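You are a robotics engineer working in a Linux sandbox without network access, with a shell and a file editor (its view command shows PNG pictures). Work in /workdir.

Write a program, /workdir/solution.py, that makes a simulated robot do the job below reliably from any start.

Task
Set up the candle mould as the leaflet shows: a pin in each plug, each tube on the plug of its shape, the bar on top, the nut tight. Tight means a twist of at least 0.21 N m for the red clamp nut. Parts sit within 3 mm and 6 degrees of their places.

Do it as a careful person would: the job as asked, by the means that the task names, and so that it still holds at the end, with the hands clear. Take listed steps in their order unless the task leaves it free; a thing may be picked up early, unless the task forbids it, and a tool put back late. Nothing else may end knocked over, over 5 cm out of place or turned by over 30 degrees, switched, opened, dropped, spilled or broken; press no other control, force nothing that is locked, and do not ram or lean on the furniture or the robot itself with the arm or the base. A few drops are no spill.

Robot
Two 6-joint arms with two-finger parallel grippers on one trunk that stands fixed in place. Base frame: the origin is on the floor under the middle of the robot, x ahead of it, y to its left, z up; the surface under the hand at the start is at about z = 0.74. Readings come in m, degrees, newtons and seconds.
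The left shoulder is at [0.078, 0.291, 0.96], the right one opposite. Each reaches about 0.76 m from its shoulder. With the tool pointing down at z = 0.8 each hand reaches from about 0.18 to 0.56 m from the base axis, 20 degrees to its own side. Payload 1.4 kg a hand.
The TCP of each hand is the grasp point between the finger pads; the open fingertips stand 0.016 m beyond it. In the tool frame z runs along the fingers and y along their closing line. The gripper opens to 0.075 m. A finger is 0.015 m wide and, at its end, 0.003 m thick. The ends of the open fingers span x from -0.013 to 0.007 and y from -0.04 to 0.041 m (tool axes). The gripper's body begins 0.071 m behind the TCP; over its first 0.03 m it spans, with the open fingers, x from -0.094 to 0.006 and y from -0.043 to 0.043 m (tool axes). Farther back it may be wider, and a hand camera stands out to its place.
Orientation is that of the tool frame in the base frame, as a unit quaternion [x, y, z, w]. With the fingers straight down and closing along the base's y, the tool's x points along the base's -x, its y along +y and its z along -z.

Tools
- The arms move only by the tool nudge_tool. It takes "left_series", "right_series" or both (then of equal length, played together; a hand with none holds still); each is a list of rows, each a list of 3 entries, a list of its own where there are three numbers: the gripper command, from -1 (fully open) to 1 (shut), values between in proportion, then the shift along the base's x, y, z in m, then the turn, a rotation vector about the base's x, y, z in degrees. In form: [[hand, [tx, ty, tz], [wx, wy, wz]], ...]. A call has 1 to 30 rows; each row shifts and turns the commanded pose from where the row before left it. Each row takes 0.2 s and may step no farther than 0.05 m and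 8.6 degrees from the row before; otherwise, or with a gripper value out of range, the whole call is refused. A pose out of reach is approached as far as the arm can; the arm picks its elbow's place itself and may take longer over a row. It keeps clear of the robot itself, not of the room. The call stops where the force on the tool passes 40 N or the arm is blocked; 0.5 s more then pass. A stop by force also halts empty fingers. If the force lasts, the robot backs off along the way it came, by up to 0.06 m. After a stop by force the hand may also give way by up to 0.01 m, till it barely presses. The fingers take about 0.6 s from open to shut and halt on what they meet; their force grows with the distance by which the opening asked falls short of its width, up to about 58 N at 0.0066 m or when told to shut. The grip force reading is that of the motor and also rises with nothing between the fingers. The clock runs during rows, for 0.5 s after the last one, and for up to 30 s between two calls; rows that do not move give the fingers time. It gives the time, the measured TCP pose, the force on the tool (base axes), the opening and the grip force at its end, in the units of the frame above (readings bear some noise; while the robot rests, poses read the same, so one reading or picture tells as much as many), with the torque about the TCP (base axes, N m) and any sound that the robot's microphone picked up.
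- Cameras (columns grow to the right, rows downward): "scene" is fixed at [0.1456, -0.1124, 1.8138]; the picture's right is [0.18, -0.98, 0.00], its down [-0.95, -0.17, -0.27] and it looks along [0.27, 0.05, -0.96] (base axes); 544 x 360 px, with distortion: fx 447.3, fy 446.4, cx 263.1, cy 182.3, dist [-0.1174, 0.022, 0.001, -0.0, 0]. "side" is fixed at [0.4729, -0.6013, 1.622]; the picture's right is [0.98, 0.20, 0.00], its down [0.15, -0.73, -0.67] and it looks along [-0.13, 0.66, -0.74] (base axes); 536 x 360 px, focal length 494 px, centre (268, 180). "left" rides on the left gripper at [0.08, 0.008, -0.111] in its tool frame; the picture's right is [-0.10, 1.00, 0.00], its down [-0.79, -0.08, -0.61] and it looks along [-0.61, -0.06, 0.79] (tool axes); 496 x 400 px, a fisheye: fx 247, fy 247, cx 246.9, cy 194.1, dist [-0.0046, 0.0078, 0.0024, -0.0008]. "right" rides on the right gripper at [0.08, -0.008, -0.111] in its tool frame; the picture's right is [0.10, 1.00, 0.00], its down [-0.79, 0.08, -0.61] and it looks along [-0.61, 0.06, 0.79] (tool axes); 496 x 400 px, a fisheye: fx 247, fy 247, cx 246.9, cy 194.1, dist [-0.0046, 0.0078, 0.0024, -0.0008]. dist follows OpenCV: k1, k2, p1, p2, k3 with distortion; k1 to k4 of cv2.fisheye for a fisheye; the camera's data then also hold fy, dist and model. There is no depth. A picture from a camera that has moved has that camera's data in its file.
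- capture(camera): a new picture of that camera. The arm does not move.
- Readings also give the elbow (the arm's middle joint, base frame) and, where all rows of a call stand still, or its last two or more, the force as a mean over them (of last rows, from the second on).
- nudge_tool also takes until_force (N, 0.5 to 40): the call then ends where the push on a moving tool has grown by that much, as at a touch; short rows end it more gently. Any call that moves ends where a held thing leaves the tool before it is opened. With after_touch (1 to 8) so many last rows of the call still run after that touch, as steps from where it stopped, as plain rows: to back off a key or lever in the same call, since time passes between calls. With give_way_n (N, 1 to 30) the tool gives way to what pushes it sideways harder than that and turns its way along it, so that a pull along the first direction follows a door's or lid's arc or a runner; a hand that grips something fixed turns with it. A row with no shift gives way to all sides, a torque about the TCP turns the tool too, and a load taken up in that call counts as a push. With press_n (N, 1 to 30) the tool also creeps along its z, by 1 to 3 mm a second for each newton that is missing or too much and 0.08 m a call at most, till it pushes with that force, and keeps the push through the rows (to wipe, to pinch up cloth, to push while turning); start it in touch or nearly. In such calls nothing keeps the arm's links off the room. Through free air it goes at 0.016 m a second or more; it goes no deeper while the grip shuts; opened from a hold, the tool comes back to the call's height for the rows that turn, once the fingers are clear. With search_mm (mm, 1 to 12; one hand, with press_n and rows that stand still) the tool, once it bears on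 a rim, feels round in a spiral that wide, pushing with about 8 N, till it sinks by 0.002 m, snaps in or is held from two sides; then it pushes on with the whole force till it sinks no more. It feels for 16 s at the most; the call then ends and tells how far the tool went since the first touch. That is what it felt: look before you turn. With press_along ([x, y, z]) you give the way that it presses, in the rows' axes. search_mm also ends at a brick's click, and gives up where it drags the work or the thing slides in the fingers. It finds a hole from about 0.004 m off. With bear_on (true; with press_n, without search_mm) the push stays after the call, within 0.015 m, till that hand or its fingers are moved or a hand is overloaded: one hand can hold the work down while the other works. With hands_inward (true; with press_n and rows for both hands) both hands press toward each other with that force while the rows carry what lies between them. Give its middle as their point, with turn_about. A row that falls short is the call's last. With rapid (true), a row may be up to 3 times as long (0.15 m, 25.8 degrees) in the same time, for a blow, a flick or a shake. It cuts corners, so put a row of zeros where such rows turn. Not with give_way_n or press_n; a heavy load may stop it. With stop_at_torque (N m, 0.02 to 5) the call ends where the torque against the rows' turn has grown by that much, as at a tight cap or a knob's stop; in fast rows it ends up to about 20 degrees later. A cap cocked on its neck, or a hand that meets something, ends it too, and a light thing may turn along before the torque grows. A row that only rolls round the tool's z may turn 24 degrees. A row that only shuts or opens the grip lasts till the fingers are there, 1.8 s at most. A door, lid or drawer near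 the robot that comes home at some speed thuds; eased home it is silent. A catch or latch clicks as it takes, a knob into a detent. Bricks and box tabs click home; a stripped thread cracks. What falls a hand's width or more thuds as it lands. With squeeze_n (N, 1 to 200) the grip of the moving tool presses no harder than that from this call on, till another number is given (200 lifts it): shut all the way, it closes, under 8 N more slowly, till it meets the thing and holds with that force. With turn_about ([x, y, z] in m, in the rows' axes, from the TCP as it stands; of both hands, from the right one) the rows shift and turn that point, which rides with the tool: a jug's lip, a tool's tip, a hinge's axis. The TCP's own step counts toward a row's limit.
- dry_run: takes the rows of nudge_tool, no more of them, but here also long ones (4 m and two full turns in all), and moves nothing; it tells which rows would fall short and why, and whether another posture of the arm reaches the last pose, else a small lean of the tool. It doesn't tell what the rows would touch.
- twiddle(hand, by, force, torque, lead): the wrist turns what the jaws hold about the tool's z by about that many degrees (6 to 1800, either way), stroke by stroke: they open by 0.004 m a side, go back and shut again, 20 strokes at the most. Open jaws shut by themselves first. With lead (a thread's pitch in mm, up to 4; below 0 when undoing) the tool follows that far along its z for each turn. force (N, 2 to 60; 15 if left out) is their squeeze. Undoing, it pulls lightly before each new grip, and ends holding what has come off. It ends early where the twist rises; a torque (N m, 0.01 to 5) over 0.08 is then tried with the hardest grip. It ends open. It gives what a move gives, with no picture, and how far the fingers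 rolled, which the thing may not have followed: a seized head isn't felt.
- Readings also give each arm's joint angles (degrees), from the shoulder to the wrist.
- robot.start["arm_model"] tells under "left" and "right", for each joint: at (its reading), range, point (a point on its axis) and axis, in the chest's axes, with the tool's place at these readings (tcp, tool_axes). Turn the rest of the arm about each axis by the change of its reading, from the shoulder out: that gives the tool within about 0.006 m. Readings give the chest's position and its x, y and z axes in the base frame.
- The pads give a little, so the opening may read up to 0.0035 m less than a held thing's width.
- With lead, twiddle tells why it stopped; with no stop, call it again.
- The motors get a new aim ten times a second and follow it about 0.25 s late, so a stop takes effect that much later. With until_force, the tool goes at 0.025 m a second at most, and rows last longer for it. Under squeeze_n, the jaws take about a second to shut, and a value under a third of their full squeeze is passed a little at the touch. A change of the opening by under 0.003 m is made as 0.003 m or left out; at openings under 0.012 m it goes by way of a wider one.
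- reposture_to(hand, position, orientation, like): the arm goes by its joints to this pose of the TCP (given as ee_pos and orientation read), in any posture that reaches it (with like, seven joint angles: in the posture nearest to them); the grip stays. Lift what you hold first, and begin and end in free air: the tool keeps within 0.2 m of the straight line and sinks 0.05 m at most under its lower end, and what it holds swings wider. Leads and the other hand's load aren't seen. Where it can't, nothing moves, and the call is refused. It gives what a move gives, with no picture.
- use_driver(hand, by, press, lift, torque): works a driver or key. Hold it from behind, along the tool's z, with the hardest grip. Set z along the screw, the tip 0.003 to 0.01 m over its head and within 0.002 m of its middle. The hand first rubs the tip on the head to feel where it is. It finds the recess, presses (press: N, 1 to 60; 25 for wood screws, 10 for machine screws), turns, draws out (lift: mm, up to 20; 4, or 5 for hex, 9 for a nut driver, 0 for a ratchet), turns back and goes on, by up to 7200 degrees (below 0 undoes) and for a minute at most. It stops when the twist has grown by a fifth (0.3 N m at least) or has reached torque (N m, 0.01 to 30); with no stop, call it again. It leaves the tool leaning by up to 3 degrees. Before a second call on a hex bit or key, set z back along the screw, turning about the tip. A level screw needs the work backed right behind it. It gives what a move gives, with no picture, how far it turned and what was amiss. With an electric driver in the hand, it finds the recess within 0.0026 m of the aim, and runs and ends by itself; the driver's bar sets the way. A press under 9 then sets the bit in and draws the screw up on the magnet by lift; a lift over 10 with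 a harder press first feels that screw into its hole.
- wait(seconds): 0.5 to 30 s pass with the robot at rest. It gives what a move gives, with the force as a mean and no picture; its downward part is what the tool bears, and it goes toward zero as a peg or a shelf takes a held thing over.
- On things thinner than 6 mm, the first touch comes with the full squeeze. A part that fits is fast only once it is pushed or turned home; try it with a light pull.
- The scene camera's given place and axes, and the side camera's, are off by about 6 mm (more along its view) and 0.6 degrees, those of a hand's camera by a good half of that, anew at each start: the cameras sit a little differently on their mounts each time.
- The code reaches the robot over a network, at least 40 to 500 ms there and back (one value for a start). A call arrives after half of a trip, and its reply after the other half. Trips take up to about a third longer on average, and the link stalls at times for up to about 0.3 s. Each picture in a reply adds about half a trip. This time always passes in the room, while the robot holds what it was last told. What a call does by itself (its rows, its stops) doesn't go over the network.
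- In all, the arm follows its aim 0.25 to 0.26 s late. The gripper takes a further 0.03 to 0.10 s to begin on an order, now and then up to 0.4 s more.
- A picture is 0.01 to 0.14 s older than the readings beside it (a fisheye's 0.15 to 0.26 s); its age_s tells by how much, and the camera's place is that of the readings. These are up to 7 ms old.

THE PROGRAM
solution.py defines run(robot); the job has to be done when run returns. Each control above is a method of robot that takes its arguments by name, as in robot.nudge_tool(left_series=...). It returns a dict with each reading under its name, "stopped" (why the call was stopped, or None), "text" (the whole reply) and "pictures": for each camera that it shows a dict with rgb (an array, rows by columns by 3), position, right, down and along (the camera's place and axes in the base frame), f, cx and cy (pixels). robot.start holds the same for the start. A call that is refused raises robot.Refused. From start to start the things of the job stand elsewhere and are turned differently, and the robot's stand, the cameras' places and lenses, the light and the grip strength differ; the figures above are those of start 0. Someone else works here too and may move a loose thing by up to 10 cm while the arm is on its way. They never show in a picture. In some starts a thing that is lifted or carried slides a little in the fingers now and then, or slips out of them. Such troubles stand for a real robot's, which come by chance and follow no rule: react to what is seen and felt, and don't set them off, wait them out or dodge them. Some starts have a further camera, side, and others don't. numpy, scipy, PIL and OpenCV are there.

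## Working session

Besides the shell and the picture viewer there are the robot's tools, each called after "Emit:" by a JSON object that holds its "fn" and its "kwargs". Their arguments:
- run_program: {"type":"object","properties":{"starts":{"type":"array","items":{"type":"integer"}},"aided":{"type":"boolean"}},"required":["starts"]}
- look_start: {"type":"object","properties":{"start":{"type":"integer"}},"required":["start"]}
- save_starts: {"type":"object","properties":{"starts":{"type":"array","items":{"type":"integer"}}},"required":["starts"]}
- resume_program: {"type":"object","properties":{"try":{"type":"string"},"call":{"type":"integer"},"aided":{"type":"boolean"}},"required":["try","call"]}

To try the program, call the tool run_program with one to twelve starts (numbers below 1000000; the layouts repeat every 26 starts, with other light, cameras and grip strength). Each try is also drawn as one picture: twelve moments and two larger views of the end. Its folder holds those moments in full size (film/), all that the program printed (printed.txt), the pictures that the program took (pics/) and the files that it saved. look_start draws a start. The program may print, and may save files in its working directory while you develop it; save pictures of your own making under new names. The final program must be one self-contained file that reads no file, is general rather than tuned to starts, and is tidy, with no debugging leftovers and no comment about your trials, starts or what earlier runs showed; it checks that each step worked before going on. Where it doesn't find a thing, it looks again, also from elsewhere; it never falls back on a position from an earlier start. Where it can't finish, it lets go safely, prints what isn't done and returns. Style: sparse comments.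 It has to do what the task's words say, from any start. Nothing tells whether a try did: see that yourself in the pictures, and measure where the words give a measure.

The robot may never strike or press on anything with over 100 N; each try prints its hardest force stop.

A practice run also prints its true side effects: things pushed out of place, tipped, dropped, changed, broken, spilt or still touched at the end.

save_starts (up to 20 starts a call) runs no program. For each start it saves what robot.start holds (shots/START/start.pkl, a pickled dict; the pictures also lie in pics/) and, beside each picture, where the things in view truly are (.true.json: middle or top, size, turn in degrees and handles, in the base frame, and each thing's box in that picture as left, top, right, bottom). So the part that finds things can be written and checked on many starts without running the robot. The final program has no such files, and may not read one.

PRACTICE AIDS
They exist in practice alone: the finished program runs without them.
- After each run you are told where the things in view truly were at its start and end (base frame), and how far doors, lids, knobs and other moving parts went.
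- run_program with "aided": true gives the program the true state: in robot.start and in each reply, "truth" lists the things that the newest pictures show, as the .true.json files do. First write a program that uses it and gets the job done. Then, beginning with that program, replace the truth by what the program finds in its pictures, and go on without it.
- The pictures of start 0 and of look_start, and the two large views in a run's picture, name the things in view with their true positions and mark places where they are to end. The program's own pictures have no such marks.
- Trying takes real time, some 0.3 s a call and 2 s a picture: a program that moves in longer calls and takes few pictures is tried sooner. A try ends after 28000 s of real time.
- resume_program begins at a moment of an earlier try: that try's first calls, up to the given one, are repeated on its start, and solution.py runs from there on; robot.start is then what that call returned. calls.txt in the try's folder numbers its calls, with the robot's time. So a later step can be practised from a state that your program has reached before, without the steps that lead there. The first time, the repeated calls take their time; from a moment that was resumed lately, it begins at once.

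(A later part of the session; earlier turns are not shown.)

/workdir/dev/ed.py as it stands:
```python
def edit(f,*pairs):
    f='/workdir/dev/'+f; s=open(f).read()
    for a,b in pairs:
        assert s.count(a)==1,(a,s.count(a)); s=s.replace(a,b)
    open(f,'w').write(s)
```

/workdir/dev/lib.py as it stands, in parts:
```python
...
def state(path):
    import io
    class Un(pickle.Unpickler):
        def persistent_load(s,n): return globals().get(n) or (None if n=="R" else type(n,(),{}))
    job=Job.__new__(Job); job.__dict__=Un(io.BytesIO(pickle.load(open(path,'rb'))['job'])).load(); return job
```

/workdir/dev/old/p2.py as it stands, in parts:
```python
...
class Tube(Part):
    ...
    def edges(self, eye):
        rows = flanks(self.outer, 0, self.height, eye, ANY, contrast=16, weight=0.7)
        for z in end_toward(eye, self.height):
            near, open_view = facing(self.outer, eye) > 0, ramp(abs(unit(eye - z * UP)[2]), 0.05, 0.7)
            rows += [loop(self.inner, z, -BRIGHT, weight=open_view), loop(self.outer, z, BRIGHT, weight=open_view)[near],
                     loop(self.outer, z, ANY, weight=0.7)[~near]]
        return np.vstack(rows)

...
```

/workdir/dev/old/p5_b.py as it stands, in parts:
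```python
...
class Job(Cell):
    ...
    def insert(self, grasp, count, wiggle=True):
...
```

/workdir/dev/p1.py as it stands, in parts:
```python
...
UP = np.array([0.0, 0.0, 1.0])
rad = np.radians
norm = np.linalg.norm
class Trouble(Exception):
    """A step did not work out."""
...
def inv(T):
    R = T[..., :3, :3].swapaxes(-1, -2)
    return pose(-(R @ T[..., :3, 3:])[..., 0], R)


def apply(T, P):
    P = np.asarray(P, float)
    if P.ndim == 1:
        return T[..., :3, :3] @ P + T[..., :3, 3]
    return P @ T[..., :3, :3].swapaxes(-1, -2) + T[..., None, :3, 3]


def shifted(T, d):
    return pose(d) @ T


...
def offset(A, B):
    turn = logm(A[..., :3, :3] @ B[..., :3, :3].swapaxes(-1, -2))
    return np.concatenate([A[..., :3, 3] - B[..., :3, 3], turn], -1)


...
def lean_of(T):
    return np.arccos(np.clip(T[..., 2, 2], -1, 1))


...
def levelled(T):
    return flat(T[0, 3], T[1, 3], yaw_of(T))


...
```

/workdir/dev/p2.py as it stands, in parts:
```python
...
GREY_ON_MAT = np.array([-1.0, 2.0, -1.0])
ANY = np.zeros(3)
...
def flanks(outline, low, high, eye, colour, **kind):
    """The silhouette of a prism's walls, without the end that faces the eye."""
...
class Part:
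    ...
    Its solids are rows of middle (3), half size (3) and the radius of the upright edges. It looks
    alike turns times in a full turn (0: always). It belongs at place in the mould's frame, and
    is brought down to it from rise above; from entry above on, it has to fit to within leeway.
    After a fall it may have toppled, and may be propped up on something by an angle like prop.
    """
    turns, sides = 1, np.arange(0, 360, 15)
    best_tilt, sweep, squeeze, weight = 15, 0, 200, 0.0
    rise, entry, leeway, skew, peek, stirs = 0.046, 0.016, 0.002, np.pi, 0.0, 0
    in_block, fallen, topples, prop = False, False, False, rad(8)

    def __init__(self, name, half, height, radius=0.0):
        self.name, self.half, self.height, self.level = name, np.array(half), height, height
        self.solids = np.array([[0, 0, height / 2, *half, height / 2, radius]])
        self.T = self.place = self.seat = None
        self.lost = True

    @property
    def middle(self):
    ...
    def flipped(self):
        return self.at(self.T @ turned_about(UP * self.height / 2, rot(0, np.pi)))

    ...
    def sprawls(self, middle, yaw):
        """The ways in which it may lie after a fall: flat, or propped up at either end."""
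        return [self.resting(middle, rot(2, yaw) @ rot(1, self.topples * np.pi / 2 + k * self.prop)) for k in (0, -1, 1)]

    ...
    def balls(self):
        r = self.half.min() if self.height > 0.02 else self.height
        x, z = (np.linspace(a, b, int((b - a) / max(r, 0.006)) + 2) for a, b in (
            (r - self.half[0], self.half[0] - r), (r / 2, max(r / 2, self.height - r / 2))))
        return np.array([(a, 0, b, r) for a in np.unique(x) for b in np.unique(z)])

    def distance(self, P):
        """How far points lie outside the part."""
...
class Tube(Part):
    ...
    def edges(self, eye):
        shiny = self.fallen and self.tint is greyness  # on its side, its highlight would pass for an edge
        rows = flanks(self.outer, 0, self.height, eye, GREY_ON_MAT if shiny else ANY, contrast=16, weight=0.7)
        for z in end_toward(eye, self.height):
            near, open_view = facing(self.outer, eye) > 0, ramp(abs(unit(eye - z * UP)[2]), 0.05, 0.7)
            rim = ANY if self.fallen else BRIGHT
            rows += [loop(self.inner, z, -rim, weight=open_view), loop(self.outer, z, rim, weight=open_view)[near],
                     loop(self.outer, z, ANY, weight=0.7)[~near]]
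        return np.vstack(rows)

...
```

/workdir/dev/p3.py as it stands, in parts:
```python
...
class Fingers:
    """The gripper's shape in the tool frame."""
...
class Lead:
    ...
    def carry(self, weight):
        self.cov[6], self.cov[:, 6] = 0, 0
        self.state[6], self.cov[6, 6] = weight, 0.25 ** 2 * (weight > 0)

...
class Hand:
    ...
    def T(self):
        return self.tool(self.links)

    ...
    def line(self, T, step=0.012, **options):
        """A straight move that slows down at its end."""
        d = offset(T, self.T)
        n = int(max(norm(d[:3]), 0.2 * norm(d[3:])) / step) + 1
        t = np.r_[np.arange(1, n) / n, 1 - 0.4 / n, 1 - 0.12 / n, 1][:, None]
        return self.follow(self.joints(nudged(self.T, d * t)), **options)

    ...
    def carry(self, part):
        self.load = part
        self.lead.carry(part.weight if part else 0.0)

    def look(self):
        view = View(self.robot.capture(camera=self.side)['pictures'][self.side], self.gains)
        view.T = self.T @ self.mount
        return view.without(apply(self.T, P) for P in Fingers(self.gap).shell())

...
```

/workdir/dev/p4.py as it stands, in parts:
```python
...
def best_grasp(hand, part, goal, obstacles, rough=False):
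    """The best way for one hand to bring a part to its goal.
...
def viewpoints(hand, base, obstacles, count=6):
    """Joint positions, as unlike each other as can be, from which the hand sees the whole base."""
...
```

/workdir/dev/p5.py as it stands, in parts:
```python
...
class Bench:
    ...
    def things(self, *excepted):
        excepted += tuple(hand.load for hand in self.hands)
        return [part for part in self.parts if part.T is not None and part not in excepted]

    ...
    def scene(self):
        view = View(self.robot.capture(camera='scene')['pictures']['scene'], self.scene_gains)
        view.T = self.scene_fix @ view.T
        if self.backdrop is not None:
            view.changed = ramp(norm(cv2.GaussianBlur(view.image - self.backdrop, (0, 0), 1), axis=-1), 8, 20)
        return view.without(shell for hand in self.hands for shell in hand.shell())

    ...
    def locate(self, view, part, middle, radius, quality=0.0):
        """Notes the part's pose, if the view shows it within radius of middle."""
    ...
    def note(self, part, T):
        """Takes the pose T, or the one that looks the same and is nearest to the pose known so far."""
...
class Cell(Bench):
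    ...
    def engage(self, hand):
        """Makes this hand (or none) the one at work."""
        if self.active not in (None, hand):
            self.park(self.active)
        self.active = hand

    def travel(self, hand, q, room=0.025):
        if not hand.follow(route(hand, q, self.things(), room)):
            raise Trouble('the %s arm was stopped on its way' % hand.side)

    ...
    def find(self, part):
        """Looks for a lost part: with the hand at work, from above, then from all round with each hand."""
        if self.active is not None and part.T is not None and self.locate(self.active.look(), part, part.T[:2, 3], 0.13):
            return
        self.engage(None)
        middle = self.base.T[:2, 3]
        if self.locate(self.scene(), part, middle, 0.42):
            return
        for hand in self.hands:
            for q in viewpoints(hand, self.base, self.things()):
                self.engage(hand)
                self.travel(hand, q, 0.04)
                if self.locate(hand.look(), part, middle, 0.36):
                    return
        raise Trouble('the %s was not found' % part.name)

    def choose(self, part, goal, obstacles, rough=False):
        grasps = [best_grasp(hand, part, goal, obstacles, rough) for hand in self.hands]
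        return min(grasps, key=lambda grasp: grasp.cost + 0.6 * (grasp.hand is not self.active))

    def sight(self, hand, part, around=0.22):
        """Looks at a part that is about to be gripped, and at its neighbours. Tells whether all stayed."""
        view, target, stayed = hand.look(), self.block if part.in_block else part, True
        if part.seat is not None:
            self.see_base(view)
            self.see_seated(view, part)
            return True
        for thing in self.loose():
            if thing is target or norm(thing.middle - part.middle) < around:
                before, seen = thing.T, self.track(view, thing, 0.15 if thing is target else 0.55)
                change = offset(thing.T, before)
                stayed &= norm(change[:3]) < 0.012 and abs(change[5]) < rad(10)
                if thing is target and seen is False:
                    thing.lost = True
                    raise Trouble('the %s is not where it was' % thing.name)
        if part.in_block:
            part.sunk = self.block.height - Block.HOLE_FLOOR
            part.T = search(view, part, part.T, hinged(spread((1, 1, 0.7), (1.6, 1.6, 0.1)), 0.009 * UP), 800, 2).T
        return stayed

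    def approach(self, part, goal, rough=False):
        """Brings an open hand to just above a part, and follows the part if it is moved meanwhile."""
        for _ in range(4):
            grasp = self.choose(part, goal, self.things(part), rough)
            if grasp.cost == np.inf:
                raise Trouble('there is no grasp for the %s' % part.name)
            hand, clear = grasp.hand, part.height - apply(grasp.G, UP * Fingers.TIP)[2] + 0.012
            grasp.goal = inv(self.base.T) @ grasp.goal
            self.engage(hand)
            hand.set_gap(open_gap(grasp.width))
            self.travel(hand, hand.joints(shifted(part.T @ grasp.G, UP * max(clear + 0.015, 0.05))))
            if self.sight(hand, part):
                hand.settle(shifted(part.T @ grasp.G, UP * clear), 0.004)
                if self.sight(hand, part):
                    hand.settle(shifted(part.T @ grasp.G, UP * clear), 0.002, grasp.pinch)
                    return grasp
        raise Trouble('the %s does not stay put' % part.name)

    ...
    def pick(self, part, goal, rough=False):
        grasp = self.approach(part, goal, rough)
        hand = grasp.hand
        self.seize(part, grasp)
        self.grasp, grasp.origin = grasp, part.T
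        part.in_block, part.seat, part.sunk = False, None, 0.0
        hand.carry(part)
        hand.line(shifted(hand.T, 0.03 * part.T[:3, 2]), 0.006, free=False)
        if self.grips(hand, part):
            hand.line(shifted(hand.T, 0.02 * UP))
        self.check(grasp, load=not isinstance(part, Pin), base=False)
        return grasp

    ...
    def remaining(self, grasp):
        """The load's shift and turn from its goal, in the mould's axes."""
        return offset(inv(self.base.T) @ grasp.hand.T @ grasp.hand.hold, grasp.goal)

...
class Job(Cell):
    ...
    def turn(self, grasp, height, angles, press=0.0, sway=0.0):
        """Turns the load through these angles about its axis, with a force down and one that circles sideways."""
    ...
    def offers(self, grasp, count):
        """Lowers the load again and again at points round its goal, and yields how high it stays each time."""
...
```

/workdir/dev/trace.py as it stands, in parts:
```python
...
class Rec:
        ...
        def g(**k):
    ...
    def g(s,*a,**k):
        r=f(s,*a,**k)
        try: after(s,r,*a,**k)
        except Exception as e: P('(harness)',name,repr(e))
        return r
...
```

```bash
cd /workdir/dev; sed -n 330,610p p5.py; cat trace.py; cat x_drop0.py
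```

```text
            raise Trouble('the %s slipped out of the fingers' % hand.load.name)
        view = hand.look() if load or base else None
        if load:
            self.see_load(view, grasp)
        if base:
            self.see_base(view)

    def over(self, grasp, height, aside=(0, 0), yaw=0.0):
        """The tool's pose that holds its load at a height above the goal."""
        return self.base.T @ shifted(grasp.goal, (*aside, height)) @ flat(0, 0, yaw, 0) @ inv(grasp.hand.hold)

    def remaining(self, grasp):
        """The load's shift and turn from its goal, in the mould's axes."""
        return offset(inv(self.base.T) @ grasp.hand.T @ grasp.hand.hold, grasp.goal)

    def aim(self, grasp, height, tolerance, aside=(0, 0)):
        grasp.hand.settle(self.over(grasp, height, aside), tolerance, grasp.hand.hold[:3, 3], 0.008)

    def push(self, grasp, height, aside=(0, 0)):
        """Lowers the load toward a height; the soft arm presses lightly on whatever is in the way."""
        grasp.hand.line(self.over(grasp, height, aside), 0.003, free=False)
        return self.remaining(grasp)[2]

    def release(self, part, grasp):
        hand = grasp.hand
        part.T, self.grasp = hand.T @ hand.hold, None
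        hand.carry(None)
        hand.follow([hand.links], free=False)
        hand.set_gap(parting_gap(grasp.width))
        hand.line(shifted(hand.T, UP * max(0.05, part.middle[2] + part.height / 2 + 0.04 - hand.T[2, 3])), 0.008)

    def put_down(self, grasp):
        hand, part = grasp.hand, grasp.hand.load
        self.travel(hand, hand.joints(self.over(grasp, 0.045)))
        self.check(grasp, base=False)
        self.aim(grasp, 0.022, 0.002)
        self.push(grasp, -0.006)
        self.release(part, grasp)
        part.T = levelled(part.T)
        part.lost = self.track(hand.look(), part) is False

    def put_back(self, grasp):
        grasp.goal = inv(self.base.T) @ grasp.origin
        self.put_down(grasp)

    def move_aside(self, part, obstacles, cost):
        """Moves a part to a spot from which it can be set in place at less than this cost."""
        self.engage(None)
        plans = []
        for spot in self.free_spots(part, obstacles):
            onward = self.choose(part.at(spot), self.base.T @ part.place, obstacles).cost
            if onward < min(cost - 2, self.AWKWARD) and len(plans) < 4:
                plans.append((onward + self.choose(part, spot, self.things(part), True).cost, spot))
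        total, spot = min(plans, key=lambda plan: plan[0], default=(np.inf, None))
        if total < np.inf and total < 2 * cost:
            self.put_down(self.pick(part, spot, True))


# ---------------------------------------------------------------- the job

class Job(Cell):
    STROKE, TIGHT = rad(15) * Nut.sweep, 0.35

    def prepare(self):
        for hand in self.hands:
            self.park(hand)
        self.survey()
        for hand in self.hands:
            if not hand.calibrated:
                self.calibrate(hand)
        for part in self.tubes + [self.block, self.bar, self.nut]:
            if part.lost:
                self.find(part)
        pins = sorted(self.pins, key=lambda pin: pin.T[0, 3])
        for pin, x in zip(pins, sorted(Base.SEATS, key=lambda x: -x * self.base.T[0, 0])):
            pin.place = pose((x, 0, Base.PLUG_TOP - Base.HOLE_DEPTH))
        self.order = pins + [self.tubes[k] for k in (1, 2, 0, 3)] + [self.bar, self.nut]

    def in_the_way(self, part):
        """What will stand round a part when its turn comes."""
        before = self.order[:self.order.index(part)]
        return [other.at(self.base.T @ other.place) for other in before] + self.things(part, *before)

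    def review(self):
        """Follows things that were moved, and moves parts aside that would be hard to get at in their turn."""
        view = self.scene()
        for part in self.loose():
            self.track(view, part)
        for part in self.loose():
            if part.lost:
                self.find(part)
        for part in self.loose():
            if part.place is not None:
                obstacles = self.in_the_way(part)
                cost = self.choose(part, self.base.T @ part.place, obstacles).cost
                if cost > self.AWKWARD:
                    self.move_aside(part, obstacles, cost)

    def fetch(self, part):
        """Brings a part to above its place."""
        if self.grasp is not None and self.grasp.hand.load is not part:
            self.put_down(self.grasp)
        if self.grasp is None:
            self.review()
            self.pick(part, self.base.T @ part.place)
        grasp = self.grasp
        self.travel(grasp.hand, grasp.hand.joints(self.over(grasp, part.rise, (0, part.peek))))
        self.check(grasp)
        return grasp

    def turn(self, grasp, height, angles, press=0.0, sway=0.0):
        """Turns the load through these angles about its axis, with a force down and one that circles sideways."""
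        hand, phases = grasp.hand, np.linspace(0, 6 * np.pi, len(angles))
        sway = sway * ramp(np.sin(phases / 6), 0, 0.4)
        forces = np.c_[sway * np.cos(phases), sway * np.sin(phases), 0 * phases - press]
        path = [hand.pushing(self.over(grasp, height, yaw=yaw), hand.hold[:3, 3], force)
                for yaw, force in zip(angles, forces)]
        hand.follow(path + path[-1:], free=False)
        return self.remaining(grasp)[2]

    def offers(self, grasp, count):
        """Lowers the load again and again at points round its goal, and yields how high it stays each time."""
        part = grasp.hand.load
        for k in range(count):
            aside = part.leeway * np.sqrt(k / 6) * np.array([np.cos(2.4 * k), np.sin(2.4 * k)])
            self.aim(grasp, part.entry + 0.01, 0.003)
            if part.peek:
                self.aim(grasp, part.entry + 0.009, 0.003, (0, part.peek))
            self.check(grasp, load=not isinstance(part, Pin))
            self.aim(grasp, part.entry + 0.004, 0.001, aside)
            yield self.push(grasp, part.entry - 0.009, aside)

    def sink(self, grasp, height):
        """Presses the load on down, and stirs it where it hangs, as the bar does on a leaning pin."""
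        part, rock = grasp.hand.load, rad(5) * np.clip(1.4 * np.sin(np.linspace(0, 2 * np.pi, 27)[1:]), -1, 1)
        for k in range(part.stirs + 1):
            if k:
                height = self.turn(grasp, height, rock * (-1) ** k, 3, 2.5)
            if height < 0.7 * part.entry:
                for _ in range(2):
                    height = self.push(grasp, max(height - 0.012, -0.005)) if height > 0.0015 else height
                if height < 0.005:
                    return True
            elif k and height > part.entry - 0.001:
                break
        return False

    def leave(self, part, grasp, height=0.0):
        """Lets go of a part on the mould, and makes sure that it sits at this height above its place."""
        self.release(part, grasp)
        part.place, part.seat, part.doubt = grasp.goal, shifted(grasp.goal, UP * height), part.play()
        for _ in range(2):
            view = grasp.hand.look()
            self.see_base(view)
            if self.see_seated(view, part, np.arange(0.006, 0.022, 0.003)):
                break
            grasp.hand.line(shifted(grasp.hand.T, (-0.02, 0, 0.02)))
        else:
            part.seat, part.lost = None, True
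            raise Trouble('the %s is not on the mould' % part.name)
        if part.seat[2, 3] > part.place[2, 3] + height + 0.004:
            raise Trouble('the %s sits too high' % part.name)

    def set_part(self, part):
        grasp = self.fetch(part)
        if not any(self.sink(grasp, height) for height in self.offers(grasp, 8)):
            raise Trouble('the %s does not go home' % part.name)
        if part in self.pins:
            part.sunk = Base.HOLE_DEPTH
        self.leave(part, grasp)
        part.seat = part.place

    def start_nut(self, nut):
        grasp, stroke = self.fetch(nut), np.linspace(0, -self.STROKE, 14)
        for height in self.offers(grasp, 12):
            if height < 0.0105:
                pulled = self.turn(grasp, self.turn(grasp, height, stroke, 3), stroke[-1:], -3)
                if pulled < height + 0.003:
                    self.turn(grasp, pulled, stroke[-1:])
                    return self.leave(nut, grasp, Nut.THREAD_START)
                grasp.hand.line(shifted(grasp.hand.T, 0.012 * UP))
        raise Trouble('the nut does not take the thread')

    def spin(self, grasp, height, idle):
        """One quick stroke on the gripped nut. Tells whether it ran freely."""
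        hand, gap = grasp.hand, grasp.hand.gap
        self.turn(grasp, height, np.linspace(0, -self.STROKE, 14))
        idle.append(hand.twist)
        return abs(hand.gap - gap) < 0.001 and norm(self.remaining(grasp)[:2]) < 0.005 and hand.twist < 0.2

    def wring(self, grasp, height, idle):
        """One stroke in steps, with the twist read at rest after each. Tells whether the nut is tight."""
        hand, angle, twist = grasp.hand, 0.0, 0.0
        while angle > -self.STROKE and twist < self.TIGHT:
            step = min((self.TIGHT + 0.08 - twist) / Nut.FIRMNESS, rad(18), self.STROKE + angle + 1e-6)
            self.turn(grasp, height, angle - step * np.array([1 / 3, 2 / 3, 1]))
            if not self.grips(hand, self.nut) or norm(self.remaining(grasp)[:2]) > 0.006:
                raise Trouble('the fingers slid off the nut')
            angle, twist = angle - step, hand.twist - np.median(idle)
        return twist >= self.TIGHT

    def tighten(self, nut):
        grasp = self.approach(nut, self.base.T @ nut.place)
        hand, idle = grasp.hand, [0.07]
        hand.hold, height = grasp.hold, np.clip(nut.seat[2, 3] - nut.place[2, 3], 0, Nut.THREAD_START)
        free = True
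        for _ in range(36):
            free &= height > Nut.PITCH
            self.aim(grasp, height, 0.0016)
            hand.set_gap(0, squeeze_n=nut.squeeze if free else 200)
            if not self.grips(hand, nut):
                raise Trouble('the fingers missed the nut')
            if free:
                free = self.spin(grasp, height, idle)
            elif self.wring(grasp, height, idle):
                return self.leave(nut, grasp)
            if not self.grips(hand, nut):
                raise Trouble('the fingers slid off the nut')
            height = max(height - Nut.PITCH * self.STROKE / (2 * np.pi), 0)
            nut.seat = shifted(nut.place, UP * height)
            hand.set_gap(parting_gap(grasp.width))
            self.turn(grasp, height, np.linspace(-self.STROKE, 0, 14))
        raise Trouble('the nut does not get tight')

    def recover(self):
        """Notes a part that has left the fingers, and lifts the hand clear."""
        hand = self.active
        if hand is None:
            return
        part = hand.load
        if part is not None:
            hand.set_gap(0)
            if not self.grips(hand, part):
                part.T, part.lost, self.grasp = levelled(hand.T @ hand.hold), True, None
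                hand.carry(None)
                if part in self.pins:
                    part.in_block = True
                    self.note(self.block, self.block.T)
        elif hand.grip > 0.9:
            hand.set_gap(hand.gap + 0.014)
        hand.line(shifted(hand.T, UP * max(0.03, TABLE + 0.2 - hand.T[2, 3])), 0.008, free=False)

    def steps(self):
        yield 'finding the parts', self.prepare
        for part in self.order[:-1]:
            yield 'setting the ' + part.name, self.set_part, part
        yield 'starting the nut', self.start_nut, self.nut
        yield 'tightening the nut', self.tighten, self.nut
        yield 'parking the hands', self.engage, None

    def attempt(self, step, *parts):
        for tries_left in range(5, -1, -1):
            try:
                return step(*parts)
            except Trouble:
                self.recover()
                if not tries_left:
                    raise

    def give_up(self):
        if self.grasp is not None:
            self.put_back(self.grasp)
        self.engage(None)


def run(robot):
    job = Job(robot)
    for name, *step in job.steps():
        try:
            job.attempt(*step)
        except Trouble as trouble:
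            print('Not done: %s and what comes after it, as %s.' % (name, trouble))
            return job.give_up()
    print('The mould is set up and the nut is tight.')


# ======== dev harness
import pickle as _pk, traceback as _tb, os as _os, time as _time, io as _io, types as _ty
np.set_printoptions(precision=1,suppress=True,linewidth=220)
U=np.repeat([1e3,57.3],3)
KIT=('wick pin','mould tube','wick bar','clamp nut','mould base')
class Rec:
    def __init__(s,robot):
        s._r=robot; s.start=robot.start; s.Refused=robot.Refused; s.log=[('start',{},robot.start)]; s.n=0; s.t=0; s.fits=[]; s.known={}; s.job=None
    def __getattr__(s,n):
        if n.startswith('_'): raise AttributeError(n)
        f=getattr(s._r,n)
        def g(**k):
            r=f(**k); s.n+=1; s.t=r.get('time',s.t)
            c=dict(r); c['pictures']={a:dict(p,rgb=cv2.imencode('.png',p['rgb'])[1]) for a,p in r.get('pictures',{}).items()}
            s.log.append((n,k,c))
            _watch(r.get('truth',[]))
            if 'left the tool' in str(r.get('stopped')): P('! slip',[(t['name'][:9],t['centre'],t['tilt']) for t in r.get('truth',[]) for h in s.job.hands if h.load and h.load.name.split()[0] in t['name'] and norm(h.T[:2,3]-t['centre'][:2])<.09],'hand',s.job.active.T[:3,3]*1e3)
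            if r.get('stopped') or 'out of reach' in r.get('text',''): P('STOP',r.get('stopped') or [l for l in r['text'].split('\n') if 'out of reach' in l][0][:150])
            for l in r.get('text','').split('\n'):
                if 'sound' in l or 'hear' in l: P('SOUND',l[:150])
            return r
        return g
    def __getstate__(s): return {}
def _watch(truth):
    """reports things that moved while not in a hand"""
    held=[h.load.name.split()[0] for h in R.job.hands if h.load] if R.job else []
    for t in truth:
        if t['name']!='wick pin' and any(w in t['name'] for w in KIT):
            old=R.known.get(t['name']); mine=any(w in t['name'] for w in held)
            if old and not mine and not old[2] and (norm(np.subtract(old[0],t['centre']))>0.004 or abs(old[1]['tilt']-t['tilt'])>5): P('! moved',t['name'],old[0],'->',t['centre'],old[1]['yaw'],t['yaw'],'tilt',t['tilt'])
            R.known[t['name']]=(t['centre'],t,mine)
R=None
_F=open('trace.txt','w')
def P(*a):
    print('[%d %.0fs]'%(R.n,R.t),*a,file=_F,flush=True)
    if str(a[0]).startswith(('DONE','!')): print(('[%d %.0fs] '%(R.n,R.t)+' '.join(map(str,a)))[:260])
def _wrap(cls,name,after):
    if not hasattr(cls,name): return
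    f=getattr(cls,name)
    def g(s,*a,**k):
        r=f(s,*a,**k)
        try: after(s,r,*a,**k)
        except Exception as e: P('(harness)',name,repr(e))
        return r
    g.__name__=name; setattr(cls,name,g)
_search=search; _Fit=Fit; _depth=[0]
def _shot(view,part,T,txt):
    try:
        uv=view.project(apply(T,visible_edges(view,part,T)[:,:3])); R.fits.append((R.n,getattr(part,'name','fingers'),uv.astype(np.float32),txt))
    except Exception: pass
def search(view,part,prior,*a,**k):
    _depth[0]+=1; f=_search(view,part,prior,*a,**k); _depth[0]-=1
    if not _depth[0]: _logfit(view,part,prior,f)
    return f
def _logfit(view,part,prior,f):
    n=getattr(part,'name','fingers'); _shot(view,part,f.T,'%s %.2f'%(n[:6],f.quality)); P('    fit',n,'q %.2f sup %.0f'%(f.quality,f.support),offset(f.T,prior)*U)
_scan=scan
def scan(view,part,prior,*a,**k):
    _depth[0]+=1; f=_scan(view,part,prior,*a,**k); _depth[0]-=1; _logfit(view,part,prior,f); return f
class Fit(_Fit):
    def __init__(s,view,part,prior,*a,**k):
        _Fit.__init__(s,view,part,prior,*a,**k)
        if not _depth[0]: _logfit(view,part,prior,s)
def _truth():
    for n,k,r in R.log[::-1]:
        if 'truth' in r: return r['truth']
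    return []
def _truerel(job,part,goal,near):
    """true middle of the part relative to its goal, in the mould's axes"""
    th=_truth(); b=[t for t in th if 'mould base' in t['name']] or [R.known['candle mould base'][1]]
    c=[t for t in th if part.name.split()[0] in t['name'] and 'block' not in t['name']]
    if not c: return None
    t=min(c,key=lambda t:norm(np.subtract(t['centre'],near))); y=rad(b[0]['yaw'])
    y+=np.pi*(np.cos(y-yaw_of(job.base.T))<0)
    d=apply(inv(flat(*b[0]['centre'][:2],y)),np.array(t['centre']))-apply(goal,UP*part.height/2)
    return d*1e3,t['yaw']-b[0]['yaw'],t['tilt']
def _rel(job,g):
    h=g.hand; return offset(inv(job.base.T)@h.T@h.hold,g.goal)*U
def _aftercheck(s,r,g,*a,**k):
    h=g.hand; p=h.load; m=apply(h.T@h.hold,UP*p.height/2); est=(apply(inv(s.base.T),m)-apply(g.goal,UP*p.height/2))*1e3
    t=_truerel(s,p,g.goal,m) if R.known else None
    P(' check',_rel(s,g),'gap %.1f'%(h.gap*1e3),'hold',offset(h.hold@pose(apply(g.G,g.pinch)),inv(g.G)@pose(apply(g.G,g.pinch)))*U,*(('err',est-t[0],t[1:]) if t else ()))
def _bt(s,g): return ('true',_truerel(s,s.bar,g.goal,apply(g.hand.T@g.hand.hold,UP*.005)),_pins(s)) if R.known and g.hand.load is s.bar else ()
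def _F3(h): return h.reply[h.side+'_ft_force']
_wrap(Hand,'line',lambda s,r,T,*a,**k:P('   line',r,offset(s.T,T)*U))
_wrap(Hand,'set_gap',lambda s,r,g,**k:P('  gap %.1f -> %.1f force %s'%(g*1e3,s.gap*1e3,s.reply[s.side+'_grip_force'])))
_wrap(Hand,'calibrate',lambda s,r,*a:P('  cal',r,np.degrees(s.errors[:6])))
_wrap(Cell,'approach',lambda s,g,part,*a:P('grasp',part.name,'cost %.1f'%g.cost,g.hand.side,'tilt %.0f'%np.degrees(np.arctan2(norm(g.G[:2,2]),-g.G[2,2])),'pinch',apply(g.G,g.pinch)*1e3,'rough' if a[1:] and a[1] else ''))
_wrap(Cell,'check',_aftercheck)
_wrap(Cell,'travel',lambda s,r,h,q,*a:P('  travel',h.side,offset(h.T,h.tool(q))*U))
_wrap(Cell,'push',lambda s,r,g,h,*a,**k:P(' push to %.1f'%(h*1e3),_rel(s,g),'F',_F3(g.hand),*_bt(s,g)))
_wrap(Job,'turn',lambda s,r,g,h,*a,**k:P(' turn at %.1f'%(h*1e3),_rel(s,g),'F',_F3(g.hand),'Tz',g.hand.twist,*_bt(s,g)))
_wrap(Job,'leave',lambda s,r,p,*a:P('left',offset(p.seat,p.place)*U,*([_truerel(s,p,p.place,p.middle)] if R.known else ())))
def _pins(s):
    o=[]
    for p in sorted(s.pins,key=lambda p:p.place[0,3]):
        t=_truerel(s,p,p.place,p.middle) if R.known else None
        o.append('%s/%d'%((2*t[0][:2]).round(),t[2]) if t else '')
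    return ' | '.join(o)
_wrap(Cell,'put_down',lambda s,r,g:P('! staged'))
_init=Trouble.__init__
def _tinit(s,*a): _init(s,*a); P('! trouble',*a)
Trouble.__init__=_tinit
def _verdict(job):
    R.capture(camera='scene')
    if R.known: P('DONE',' '.join('%s %s'%(p.name[:3],'?' if t is None else '%.1f/%d/%d'%(norm(t[0]),t[1]%(360//p.turns) if p.turns else 0,t[2])) for p in job.order for t in [_truerel(job,p,p.place,apply(job.base.T@p.place,UP*p.height/2))]))
    else: P('DONE')
_run=globals().get('run')
def _save(job,i): _pk.dump(dict(step=i,n=R.n,job=_dump(job.__dict__)),open('state%d.pkl'%i,'wb'))
def run(robot):
    global R
    R=Rec(robot); first=0
    R.log[0]=('start',{},dict(robot.start,pictures={a:dict(p,rgb=cv2.imencode('.png',p['rgb'])[1]) for a,p in robot.start.get('pictures',{}).items()}))
    try:
        if RESUME:
            ds=[_pk.load(open(f,'rb')) for f in RESUME.split(',')]
            d=min(ds,key=lambda d:sum(norm(h.q-h.chain.read(robot.start)) for h in _load(d['job'])['hands']))
            first,R.n=d['step'],d['n']; job=Job.__new__(Job); job.__dict__=_load(d['job'])
        else: job=Job(R)
        R.job=job
        for i,(_,f,*a) in enumerate(job.steps()):
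            if i<first: continue
            P('==== step',i,'set_'+a[0].name.split()[-1] if f.__name__=='set_part' else f.__name__,[getattr(x,'name',x) for x in a]); _save(job,i)
            try: job.attempt(f,*a)
            except Trouble as e:
                P('! GIVE UP',e); job.give_up(); break
        _verdict(job)
    except Exception:
        P('! '+_tb.format_exc()[-250:].replace('\n',' | ')); P(_tb.format_exc())
        for c in ('scene',R.job.active.side if R.job and R.job.active else 'scene'): R.capture(camera=c)
    finally:
        _pk.dump((R.log,R.fits),open('log.pkl','wb'))
def _dump(o):
    class Pk(_pk.Pickler):
        def persistent_id(s,x):
            if x is R: return 'R'
            if isinstance(x,(type,_ty.FunctionType)) and globals().get(x.__name__) is x: return x.__name__
    b=_io.BytesIO(); Pk(b).dump(o); return b.getvalue()
def _load(b):
    class Un(_pk.Unpickler):
        def persistent_load(s,n): return globals().get(n) or type(n,(),{})
    return Un(_io.BytesIO(b)).load()

_rng=np.random.default_rng(int(_seed) if (_seed:=0) else None)
def _drop(self,part):
    self.review(); g=self.pick(part,self.base.T@part.place); h=g.hand
    path=route(h,h.joints(self.over(g,part.rise,(0,part.peek))),self.things())
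    k=max(2,int(len(path)*_rng.uniform(.1,.8)))
    row=h.row_to; n=[0]
    def row_to(T):
        n[0]+=1
        if n[0]==k+2: h.grip=float(1-2*min(g.width+.008,.075)/.075)
        return row(T)
    h.row_to=row_to; h.follow(path); del h.row_to
    h.set_gap(Fingers.OPEN); h.carry(None); self.grasp=None; part.T=None; part.place=None
    h.look(); self.engage(None); self.scene()
    t=[t for t in _truth() if part.name.split()[0] in t['name'] and 'block' not in t['name']]
    P('! dropped',part.name,k,len(path),[(x['centre'],x['yaw'],x['tilt']) for x in t if part.name!='pin' or x['tilt']>5 or x['centre'][2]<.78])
    self.order.remove(part)
def _looks(self):
    th=[t for t in _truth() if any(w in t['name'] for w in KIT[:4]) and t['tilt']>20]
    for t in th:
        c=np.array(t['centre']); h=min(self.hands,key=lambda h:norm(h.chain.root-c)); az=np.arctan2(*(c-h.chain.root)[1::-1])
        for up,tilt in ((.13,25),(.09,35)):
            q=h.joints(pose(c+UP*up,tool_axes(az+_rng.uniform(-.6,.6),rad(tilt))))
            if h.chain.margin(q)>3 and clearance(h,q[None],.075,self.things())[0]>.005:
                self.engage(h); self.travel(h,q); h.look(); P('look',t)
def _steps(self):
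    yield '',self.prepare
    o=list(self.order)
    for p in o[:2]: yield '',self.set_part,p
    for p in o[4:]+o[2:3]: yield '',self._drop,p
    yield '',self._looks
    self.order=[]
Job.steps=_steps; Job._drop=_drop; Job._looks=_looks
```

```bash
cd /workdir/dev; cat ed.py lib.py d5.py | head -80; ls ../runs | tail -30; cat /tmp/t.sh
```

```text
def edit(f,*pairs):
    f='/workdir/dev/'+f; s=open(f).read()
    for a,b in pairs:
        assert s.count(a)==1,(a,s.count(a)); s=s.replace(a,b)
    open(f,'w').write(s)
import os,glob,json,pickle,time,sys
for _f in sorted(glob.glob('/workdir/dev/p[0-9].py')): exec(compile(open(_f).read(),_f,'exec'))
np.set_printoptions(precision=3,suppress=True,linewidth=200)
def load(path):
    p=json.load(open(path+'.json')); p['rgb']=cv2.imread(path+'.png')[...,::-1].copy(); return p
def truth(s):
    th={}
    for f in glob.glob(f'/workdir/shots/{s}/pics/*.true.json'):
        for t in json.load(open(f))['things']: th[(t['name'],tuple(t['centre']))]=t
    return list(th.values())
def draw(v,uvs,scale=2,crop=None,text='',gamma=1):
    im=np.ascontiguousarray((255*(v.image[...,::-1].clip(0,255)/255)**gamma).astype(np.uint8))
    im=cv2.resize(im,None,fx=scale,fy=scale,interpolation=cv2.INTER_CUBIC)
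    for uv,c in uvs:
        for u in np.reshape(uv,(-1,2)):
            if np.all(np.abs(u)<2000): cv2.circle(im,tuple(np.round(((u+.5)*scale-.5)*16).astype(int)),14,c,-1,cv2.LINE_AA,4)
    if crop is not None:
        x,y,w,h=[int(a*scale) for a in crop]; im=cv2.copyMakeBorder(im,h,h,w,w,cv2.BORDER_CONSTANT); x=int(np.clip(x,0,im.shape[1]-2*w)); y=int(np.clip(y,0,im.shape[0]-2*h)); im=im[y+h-h//2:y+2*h-h//2,x+w-w//2:x+2*w-w//2].copy()
    for k,t in enumerate(text.split('\n')): cv2.putText(im,t,(3,14+15*k),0,.45,(0,0,0),3); cv2.putText(im,t,(3,14+15*k),0,.45,(0,255,255),1)
    return im
def overlay(v,part,T): return v.project(apply(T,visible_edges(v,part,T)[:,:3]))
def sheet(ims,n,path='/tmp/a.png'):
    ims=list(ims)
    while len(ims)%n: ims.append(ims[0]*0)
    cv2.imwrite(path,np.vstack([np.hstack(ims[i:i+n]) for i in range(0,len(ims),n)]))
def state(path):
    import io
    class Un(pickle.Unpickler):
        def persistent_load(s,n): return globals().get(n) or (None if n=="R" else type(n,(),{}))
    job=Job.__new__(Job); job.__dict__=Un(io.BytesIO(pickle.load(open(path,'rb'))['job'])).load(); return job
"""builds /tmp/fallen.pkl: hand views of fallen parts with the scene estimate"""
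from d2 import *
from rp import replay
out=[]
for s,c,job,part,v,t,log in drops():
    d=f'/workdir/runs/025_start{s}'
    if t['tilt']<5 or not os.path.exists(d+'/state10.pkl'): continue
    b=[x for _,_,r in log for x in r.get('truth',[]) if 'mould base' in x['name']][0]; off=np.r_[job.base.T[:2,3]-b['centre'][:2],0]
    part.fallen=True; job.ends=[]; ok=job.locate(v,part,np.array(t['centre'][:2]),.05)
    L={int(l[1:].split()[0]):eval(l[l.find('{'):]) for l in open(d+'/trace.txt') if '] look {' in l}
    for cc,j2,h,hv,known in replay(f'025_start{s}',10):
        if cc in L and L[cc]['name']==t['name']:
            hv.image=hv.image.astype(np.float16); hv.blocked=hv.blocked.astype(np.uint8)
            out.append(dict(s=s,c=cc,name=part.name,v=hv.__dict__,T=part.T if ok else None,mid=np.array(L[cc]['centre'])+off,tilt=L[cc]['tilt']))
pickle.dump(out,open('/tmp/fallen.pkl','wb'))
022_start19
022_start2
022_start3
022_start4
022_start5
022_start6
022_start7
022_start8
022_start9
023_start7
024_start0
024_start1
024_start10
024_start11
024_start12
024_start14
024_start3
024_start4
024_start6
024_start7
024_start8
024_start9
025_start0
025_start1
025_start11
025_start13
025_start2
025_start5
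025_start7
025_start9
t () 
{ 
    awk -v a=$2 -v b=$3 '{n=substr($1,2)+0} n>=a&&n<=b' $1*/trace.txt | cut -c1-${4:-170}
}
```

```bash
cd /workdir/dev; cat > /tmp/e1.py <<'EOF'
import sys; sys.path.insert(0,'/workdir/dev')
from ed import edit
edit('p2.py',
("""        shiny = self.fallen and self.tint is greyness  # on its side, its highlight would pass for an edge
        rows = flanks(self.outer, 0, self.height, eye, GREY_ON_MAT if shiny else ANY, contrast=16, weight=0.7)
""","""        rows = flanks(self.outer, 0, self.height, eye, ANY, contrast=16, weight=0.7)
"""),
("""    in_block, fallen, topples, prop = False, False, False, rad(8)
""","""    in_block, fallen, topples, prop, moves = False, False, False, rad(8), 0
"""))
edit('p5.py',
("""        if self.active is not None and part.T is not None and self.locate(self.active.look(), part, part.T[:2, 3], 0.13):
            return
        self.engage(None)
        middle = self.base.T[:2, 3]
        if self.locate(self.scene(), part, middle, 0.42):
            return
        for hand in self.hands:
            for q in viewpoints(hand, self.base, self.things()):
                self.engage(hand)
                self.travel(hand, q, 0.04)
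                if self.locate(hand.look(), part, middle, 0.36):
                    return
""","""        middle = self.base.T[:2, 3]
        last = middle if part.T is None else part.T[:2, 3]
        if self.active is not None and not part.fallen and self.locate(self.active.look(), part, last, 0.13):
            return
        self.engage(None)
        view = self.scene()
        if self.locate(view, part, last, 0.16) or self.locate(view, part, middle, 0.42):
            return
        for hand in self.hands:
            for q in viewpoints(hand, self.base, self.things(part)):
                self.engage(hand)
                self.travel(hand, q, 0.04)
                view = hand.look()
                if self.locate(view, part, last, 0.16) or self.locate(view, part, middle, 0.36):
                    return
"""),
("""        grasps = [best_grasp(hand, part, goal, obstacles, rough) for hand in self.hands]
""","""        twins = [part, part.flipped()] if part.fallen and part.topples else [part]
        grasps = [best_grasp(hand, twin, goal, obstacles, rough) for hand in self.hands for twin in twins]
"""),
("""abs(change[5]) < rad(10)""","""norm(change[3:]) < rad(10)"""),
("""            hand, clear = grasp.hand, part.height - apply(grasp.G, UP * Fingers.TIP)[2] + 0.012
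            grasp.goal = inv(self.base.T) @ grasp.goal
""","""            hand, part.T, grasp.goal = grasp.hand, grasp.origin, inv(self.base.T) @ grasp.goal
            clear = part.top - apply(part.T @ grasp.G, UP * Fingers.TIP)[2] + 0.012
"""),
("""        hand.line(shifted(hand.T, 0.03 * part.T[:3, 2]), 0.006, free=False)
""","""        hand.line(shifted(hand.T, 0.03 * (part.T[:3, 2] if lean_of(part.T) < rad(25) else UP)), 0.006, free=False)
"""),
("""        part.T, self.grasp = hand.T @ hand.hold, None
        hand.carry(None)
        hand.follow""","""        part.T, part.fallen, self.grasp = hand.T @ hand.hold, lean_of(grasp.goal) > rad(10), None
        hand.carry(None)
        hand.follow"""),
("""part.middle[2] + part.height / 2 + 0.04 - hand.T[2, 3]""","""part.top + 0.04 - hand.T[2, 3]"""),
("""        part.T = levelled(part.T)
        part.lost = self.track""","""        part.lost = self.track"""),
("""rock = grasp.hand.load, rad(5)""","""rock = grasp.hand.load, rad(4)"""),
("""                if height < 0.005:
                    return True
""","""                if height < 0.005:
                    miss = self.remaining(grasp)
                    return norm(miss[:2]) < 0.005 and abs(miss[5]) < part.skew
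"""),
("""        if part.seat[2, 3] > part.place[2, 3] + height + 0.004:
            raise Trouble('the %s sits too high' % part.name)
""","""        miss = offset(part.seat, part.place)
        if miss[2] > height + 0.004 or abs(miss[5]) > 3 * part.skew:
            raise Trouble('the %s does not sit right' % part.name)
"""),
("""        for height in self.offers(grasp, 12):
            if height < 0.0105:
""","""        for height in self.offers(grasp, 12):
            if height > 0.0105:
                height = self.turn(grasp, height, np.zeros(24), 2, 1.8)
            if height < 0.0105 and norm(self.remaining(grasp)[:2]) < 0.005:
"""),
("""                part.T, part.lost, self.grasp = levelled(hand.T @ hand.hold), True, None
                hand.carry(None)
                if part in self.pins:
                    part.in_block = True
                    self.note(self.block, self.block.T)
""","""                self.ends = self.grasp.origin, self.base.T @ self.grasp.goal
                part.T, part.lost, part.fallen, self.grasp = levelled(hand.T @ hand.hold), True, True, None
                hand.carry(None)
"""))
EOF
python3 /tmp/e1.py; cat d4.py d2.py | head -60
```

```text
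"""locate on fallen parts: scene views, and hand views"""
from d2 import *
rnd=np.random.default_rng(0)
def probe(job,part,v,t,mid,radius,off):
    part.fallen=True; part.T=None; o=[]
    for score,T in job.guesses(v,part,mid,radius):
        if score>.3:
            f=search(job.unhidden(v,part,T),part,T,part.blur(T),600,2)
            m=apply(f.T,UP*part.height/2); l=np.degrees(lean_of(f.T)); e=norm(m-t['centre']-off)*1e3
            ok=e<15 and abs(min(l,180-l)-min(t['tilt'],180-t['tilt']))<20
            o.append((score+f.quality+f.merit/30,score,f.quality,f.merit,e,l,ok))
    o.sort(reverse=True); g=lambda x:'r%.2f s%.2f q%.2f m%.0f e%.0f l%.0f'%x[:6]
    a=[x for x in o if x[6]]; b=[x for x in o if not x[6]]
    return ('ok ' if o and o[0][6] else 'BAD')+' %-38s | %s'%(g(a[0]) if a else '',g(b[0]) if b else '')
for s,c,job,part,v,t,log in drops():
    if sys.argv[2:] and not any(a in part.name for a in sys.argv[2:]): continue
    if part.name in ('nut','bar') and t['tilt']<3: continue
    b=[x for _,_,r in log for x in r.get('truth',[]) if 'mould base' in x['name']][0]; off=np.r_[job.base.T[:2,3]-b['centre'][:2],0]
    k=['round','square','oval','hexagonal'].index(part.name.split()[0]) if 'tube' in part.name else None
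    job.ends=[job.base.T@pose((Base.SEATS[k],0,Base.PLATE))] if k is not None else []
    mid=np.array(t['centre'])[:2]+rnd.uniform(-.06,.06,2)
    if sys.argv[1]=='scene': print(s,part.name[:3],t['tilt'],probe(job,part,v,t,mid,.2,off))
    elif t['tilt']>5:
        # close looks at the end
        d=f'/workdir/runs/025_start{s}'
        if not os.path.exists(d+'/state10.pkl'): continue
        from rp import replay
        L={int(l[1:].split()[0]):eval(l[l.find('{'):]) for l in open(d+'/trace.txt') if '] look {' in l}
        for cc,j2,h,hv,known in replay(f'025_start{s}/' [:-1]+('' if s!=1 else ''),10):
            if cc in L and L[cc]['name']==t['name']:
                p2=[x for x in j2.parts if x.name==part.name and x.T is None][0]; j2.ends=job.ends
                print(s,cc,part.name[:3],t['tilt'],probe(j2,p2,hv,L[cc],np.array(L[cc]['centre'][:2])+.01,.13,off)); p2.T=None
"""dataset of scene views after each drop"""
from lib import *
import re
def drops():
    for s in (0,1,2,5,7,9,11,13):
        d=f'/workdir/runs/025_start{s}'; log,_=pickle.load(open(d+'/log.pkl','rb')); step=0
        for l in open(d+'/trace.txt'):
            m=re.search(r'==== step (\d+)',l)
            if m: step=int(m.group(1))
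            m=re.match(r'\[(\d+) .*! dropped (\w+)',l)
            if m and os.path.exists(f'{d}/state{step+1}.pkl'):
                c=int(m.group(1)); job=state(f'{d}/state{step+1}.pkl'); r=log[c][2]; p=dict(r['pictures']['scene']); p['rgb']=cv2.imdecode(p['rgb'],1)
                class Rb:
                    def capture(s,camera): return dict(pictures={camera:p})
                job.robot=Rb(); job.backdrop=cv2.imdecode([r for n,k,r in log if n=='capture' and k['camera']=='scene'][1]['pictures']['scene']['rgb'],1).astype(np.float32)*np.float32(job.scene_gains); part=[x for x in job.parts if x.name.startswith(m.group(2)) and x.T is None][0]
                t=[t for t in r['truth'] if m.group(2) in t['name'] and 'block' not in t['name'] and (m.group(2)!='pin' or t['tilt']>5)]
                if t: yield s,c,job,part,job.scene(),t[0],log
if __name__=='__main__':
    for s,c,job,part,v,t,log in drops():
        if t['tilt']>5: print(s,c,part.name,t)
```

```bash
cd /workdir/dev; cat > g1.py <<'EOF'
"""planner coverage for lying tubes"""
from lib import *
rnd=np.random.default_rng(0)
for run in sys.argv[1:]:
    job=state(f'/workdir/runs/{run}/state5.pkl'); job.active=None
    for tube in job.tubes:
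        o=[]; T0=tube.T; goal=job.base.T@tube.place
        while len(o)<8:
            mid=T0[:3,3]+rnd.uniform(0,1)*(goal[:3,3]-T0[:3,3])+np.r_[rnd.normal(0,.03,2),0]; yaw=rnd.uniform(0,2*np.pi)
            tube.fallen=True; tube.T=tube.sprawls(mid,yaw)[0]; b=tube.balls()
            if min((t.distance(apply(tube.T,b[:,:3]))-b[:,3]).min() for t in job.things(tube))<0.0: continue
            t0=time.time(); g=job.choose(tube,goal,job.things(tube)); r=job.choose(tube,T0,job.things(tube),True)
            o.append('%4.1f/%4.1f'%(g.cost,r.cost))
        tube.T,tube.fallen=T0,False
        print(run,tube.name[:3],'  '.join(o),'%.1fs'%(time.time()-t0))
EOF
python3 g1.py 024_start0 024_start4 024_start8
```

```text
024_start0 rou  6.0/ 7.1   inf/ inf   inf/ inf   inf/ inf   5.0/ 5.6   inf/ inf   8.9/ 9.0   7.5/ 8.3 2.2s
024_start0 squ  5.2/ 4.6   5.4/ 4.7   7.7/ 5.8   4.1/ 3.3   5.3/ 5.9   7.7/ 6.6   7.5/ 6.8   4.4/ 4.2 1.2s
024_start0 ova  9.2/ 9.9   inf/ inf   inf/ inf   inf/ inf   inf/ inf   inf/ 9.4   inf/ inf   inf/ inf 1.0s
024_start0 hex  7.2/ 6.2   6.0/ 3.6   5.9/ 4.2   5.9/ 4.1   inf/ 6.5   6.0/ 3.6   inf/15.7   6.1/ 3.7 0.9s
024_start4 rou  4.4/ 3.9   4.2/ 3.6   3.8/ 3.7   7.0/ 6.7   inf/ 4.1   7.0/ 6.7   3.8/ 3.7   inf/ 6.0 2.2s
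024_start4 squ  inf/ inf   7.6/ 8.3   7.0/ 6.3   inf/ inf   inf/ inf   inf/ inf   inf/ inf   inf/ inf 1.8s
024_start4 ova  inf/ inf   inf/ inf   inf/ inf   inf/ inf   inf/ inf   inf/ inf   4.8/ 4.9   inf/ inf 1.0s
024_start4 hex  inf/ inf   inf/ inf   inf/ inf   inf/ inf   inf/ inf   inf/ inf   8.0/ 7.8   inf/ inf 0.4s
024_start8 rou  3.5/ 3.6   9.1/ 5.8   4.3/ 4.6   4.3/ 4.9   4.4/ 4.7   3.9/ 4.6   4.1/ 4.7   4.0/ 4.6 2.5s
024_start8 squ  inf/13.2   inf/ 8.2   inf/ 6.0   5.9/ 4.8   inf/ inf   inf/ inf   4.8/ 3.6   5.0/ 3.8 0.9s
024_start8 ova  inf/ inf   inf/ inf   inf/ inf   inf/ inf   inf/ inf   inf/ inf   inf/ inf   inf/ inf 1.2s
024_start8 hex  6.6/ 4.7   inf/ 6.0   7.6/ 7.0   7.9/ 5.2   inf/ 7.1   9.7/ 4.4   6.6/ 5.4   5.9/ 6.0 1.5s
```

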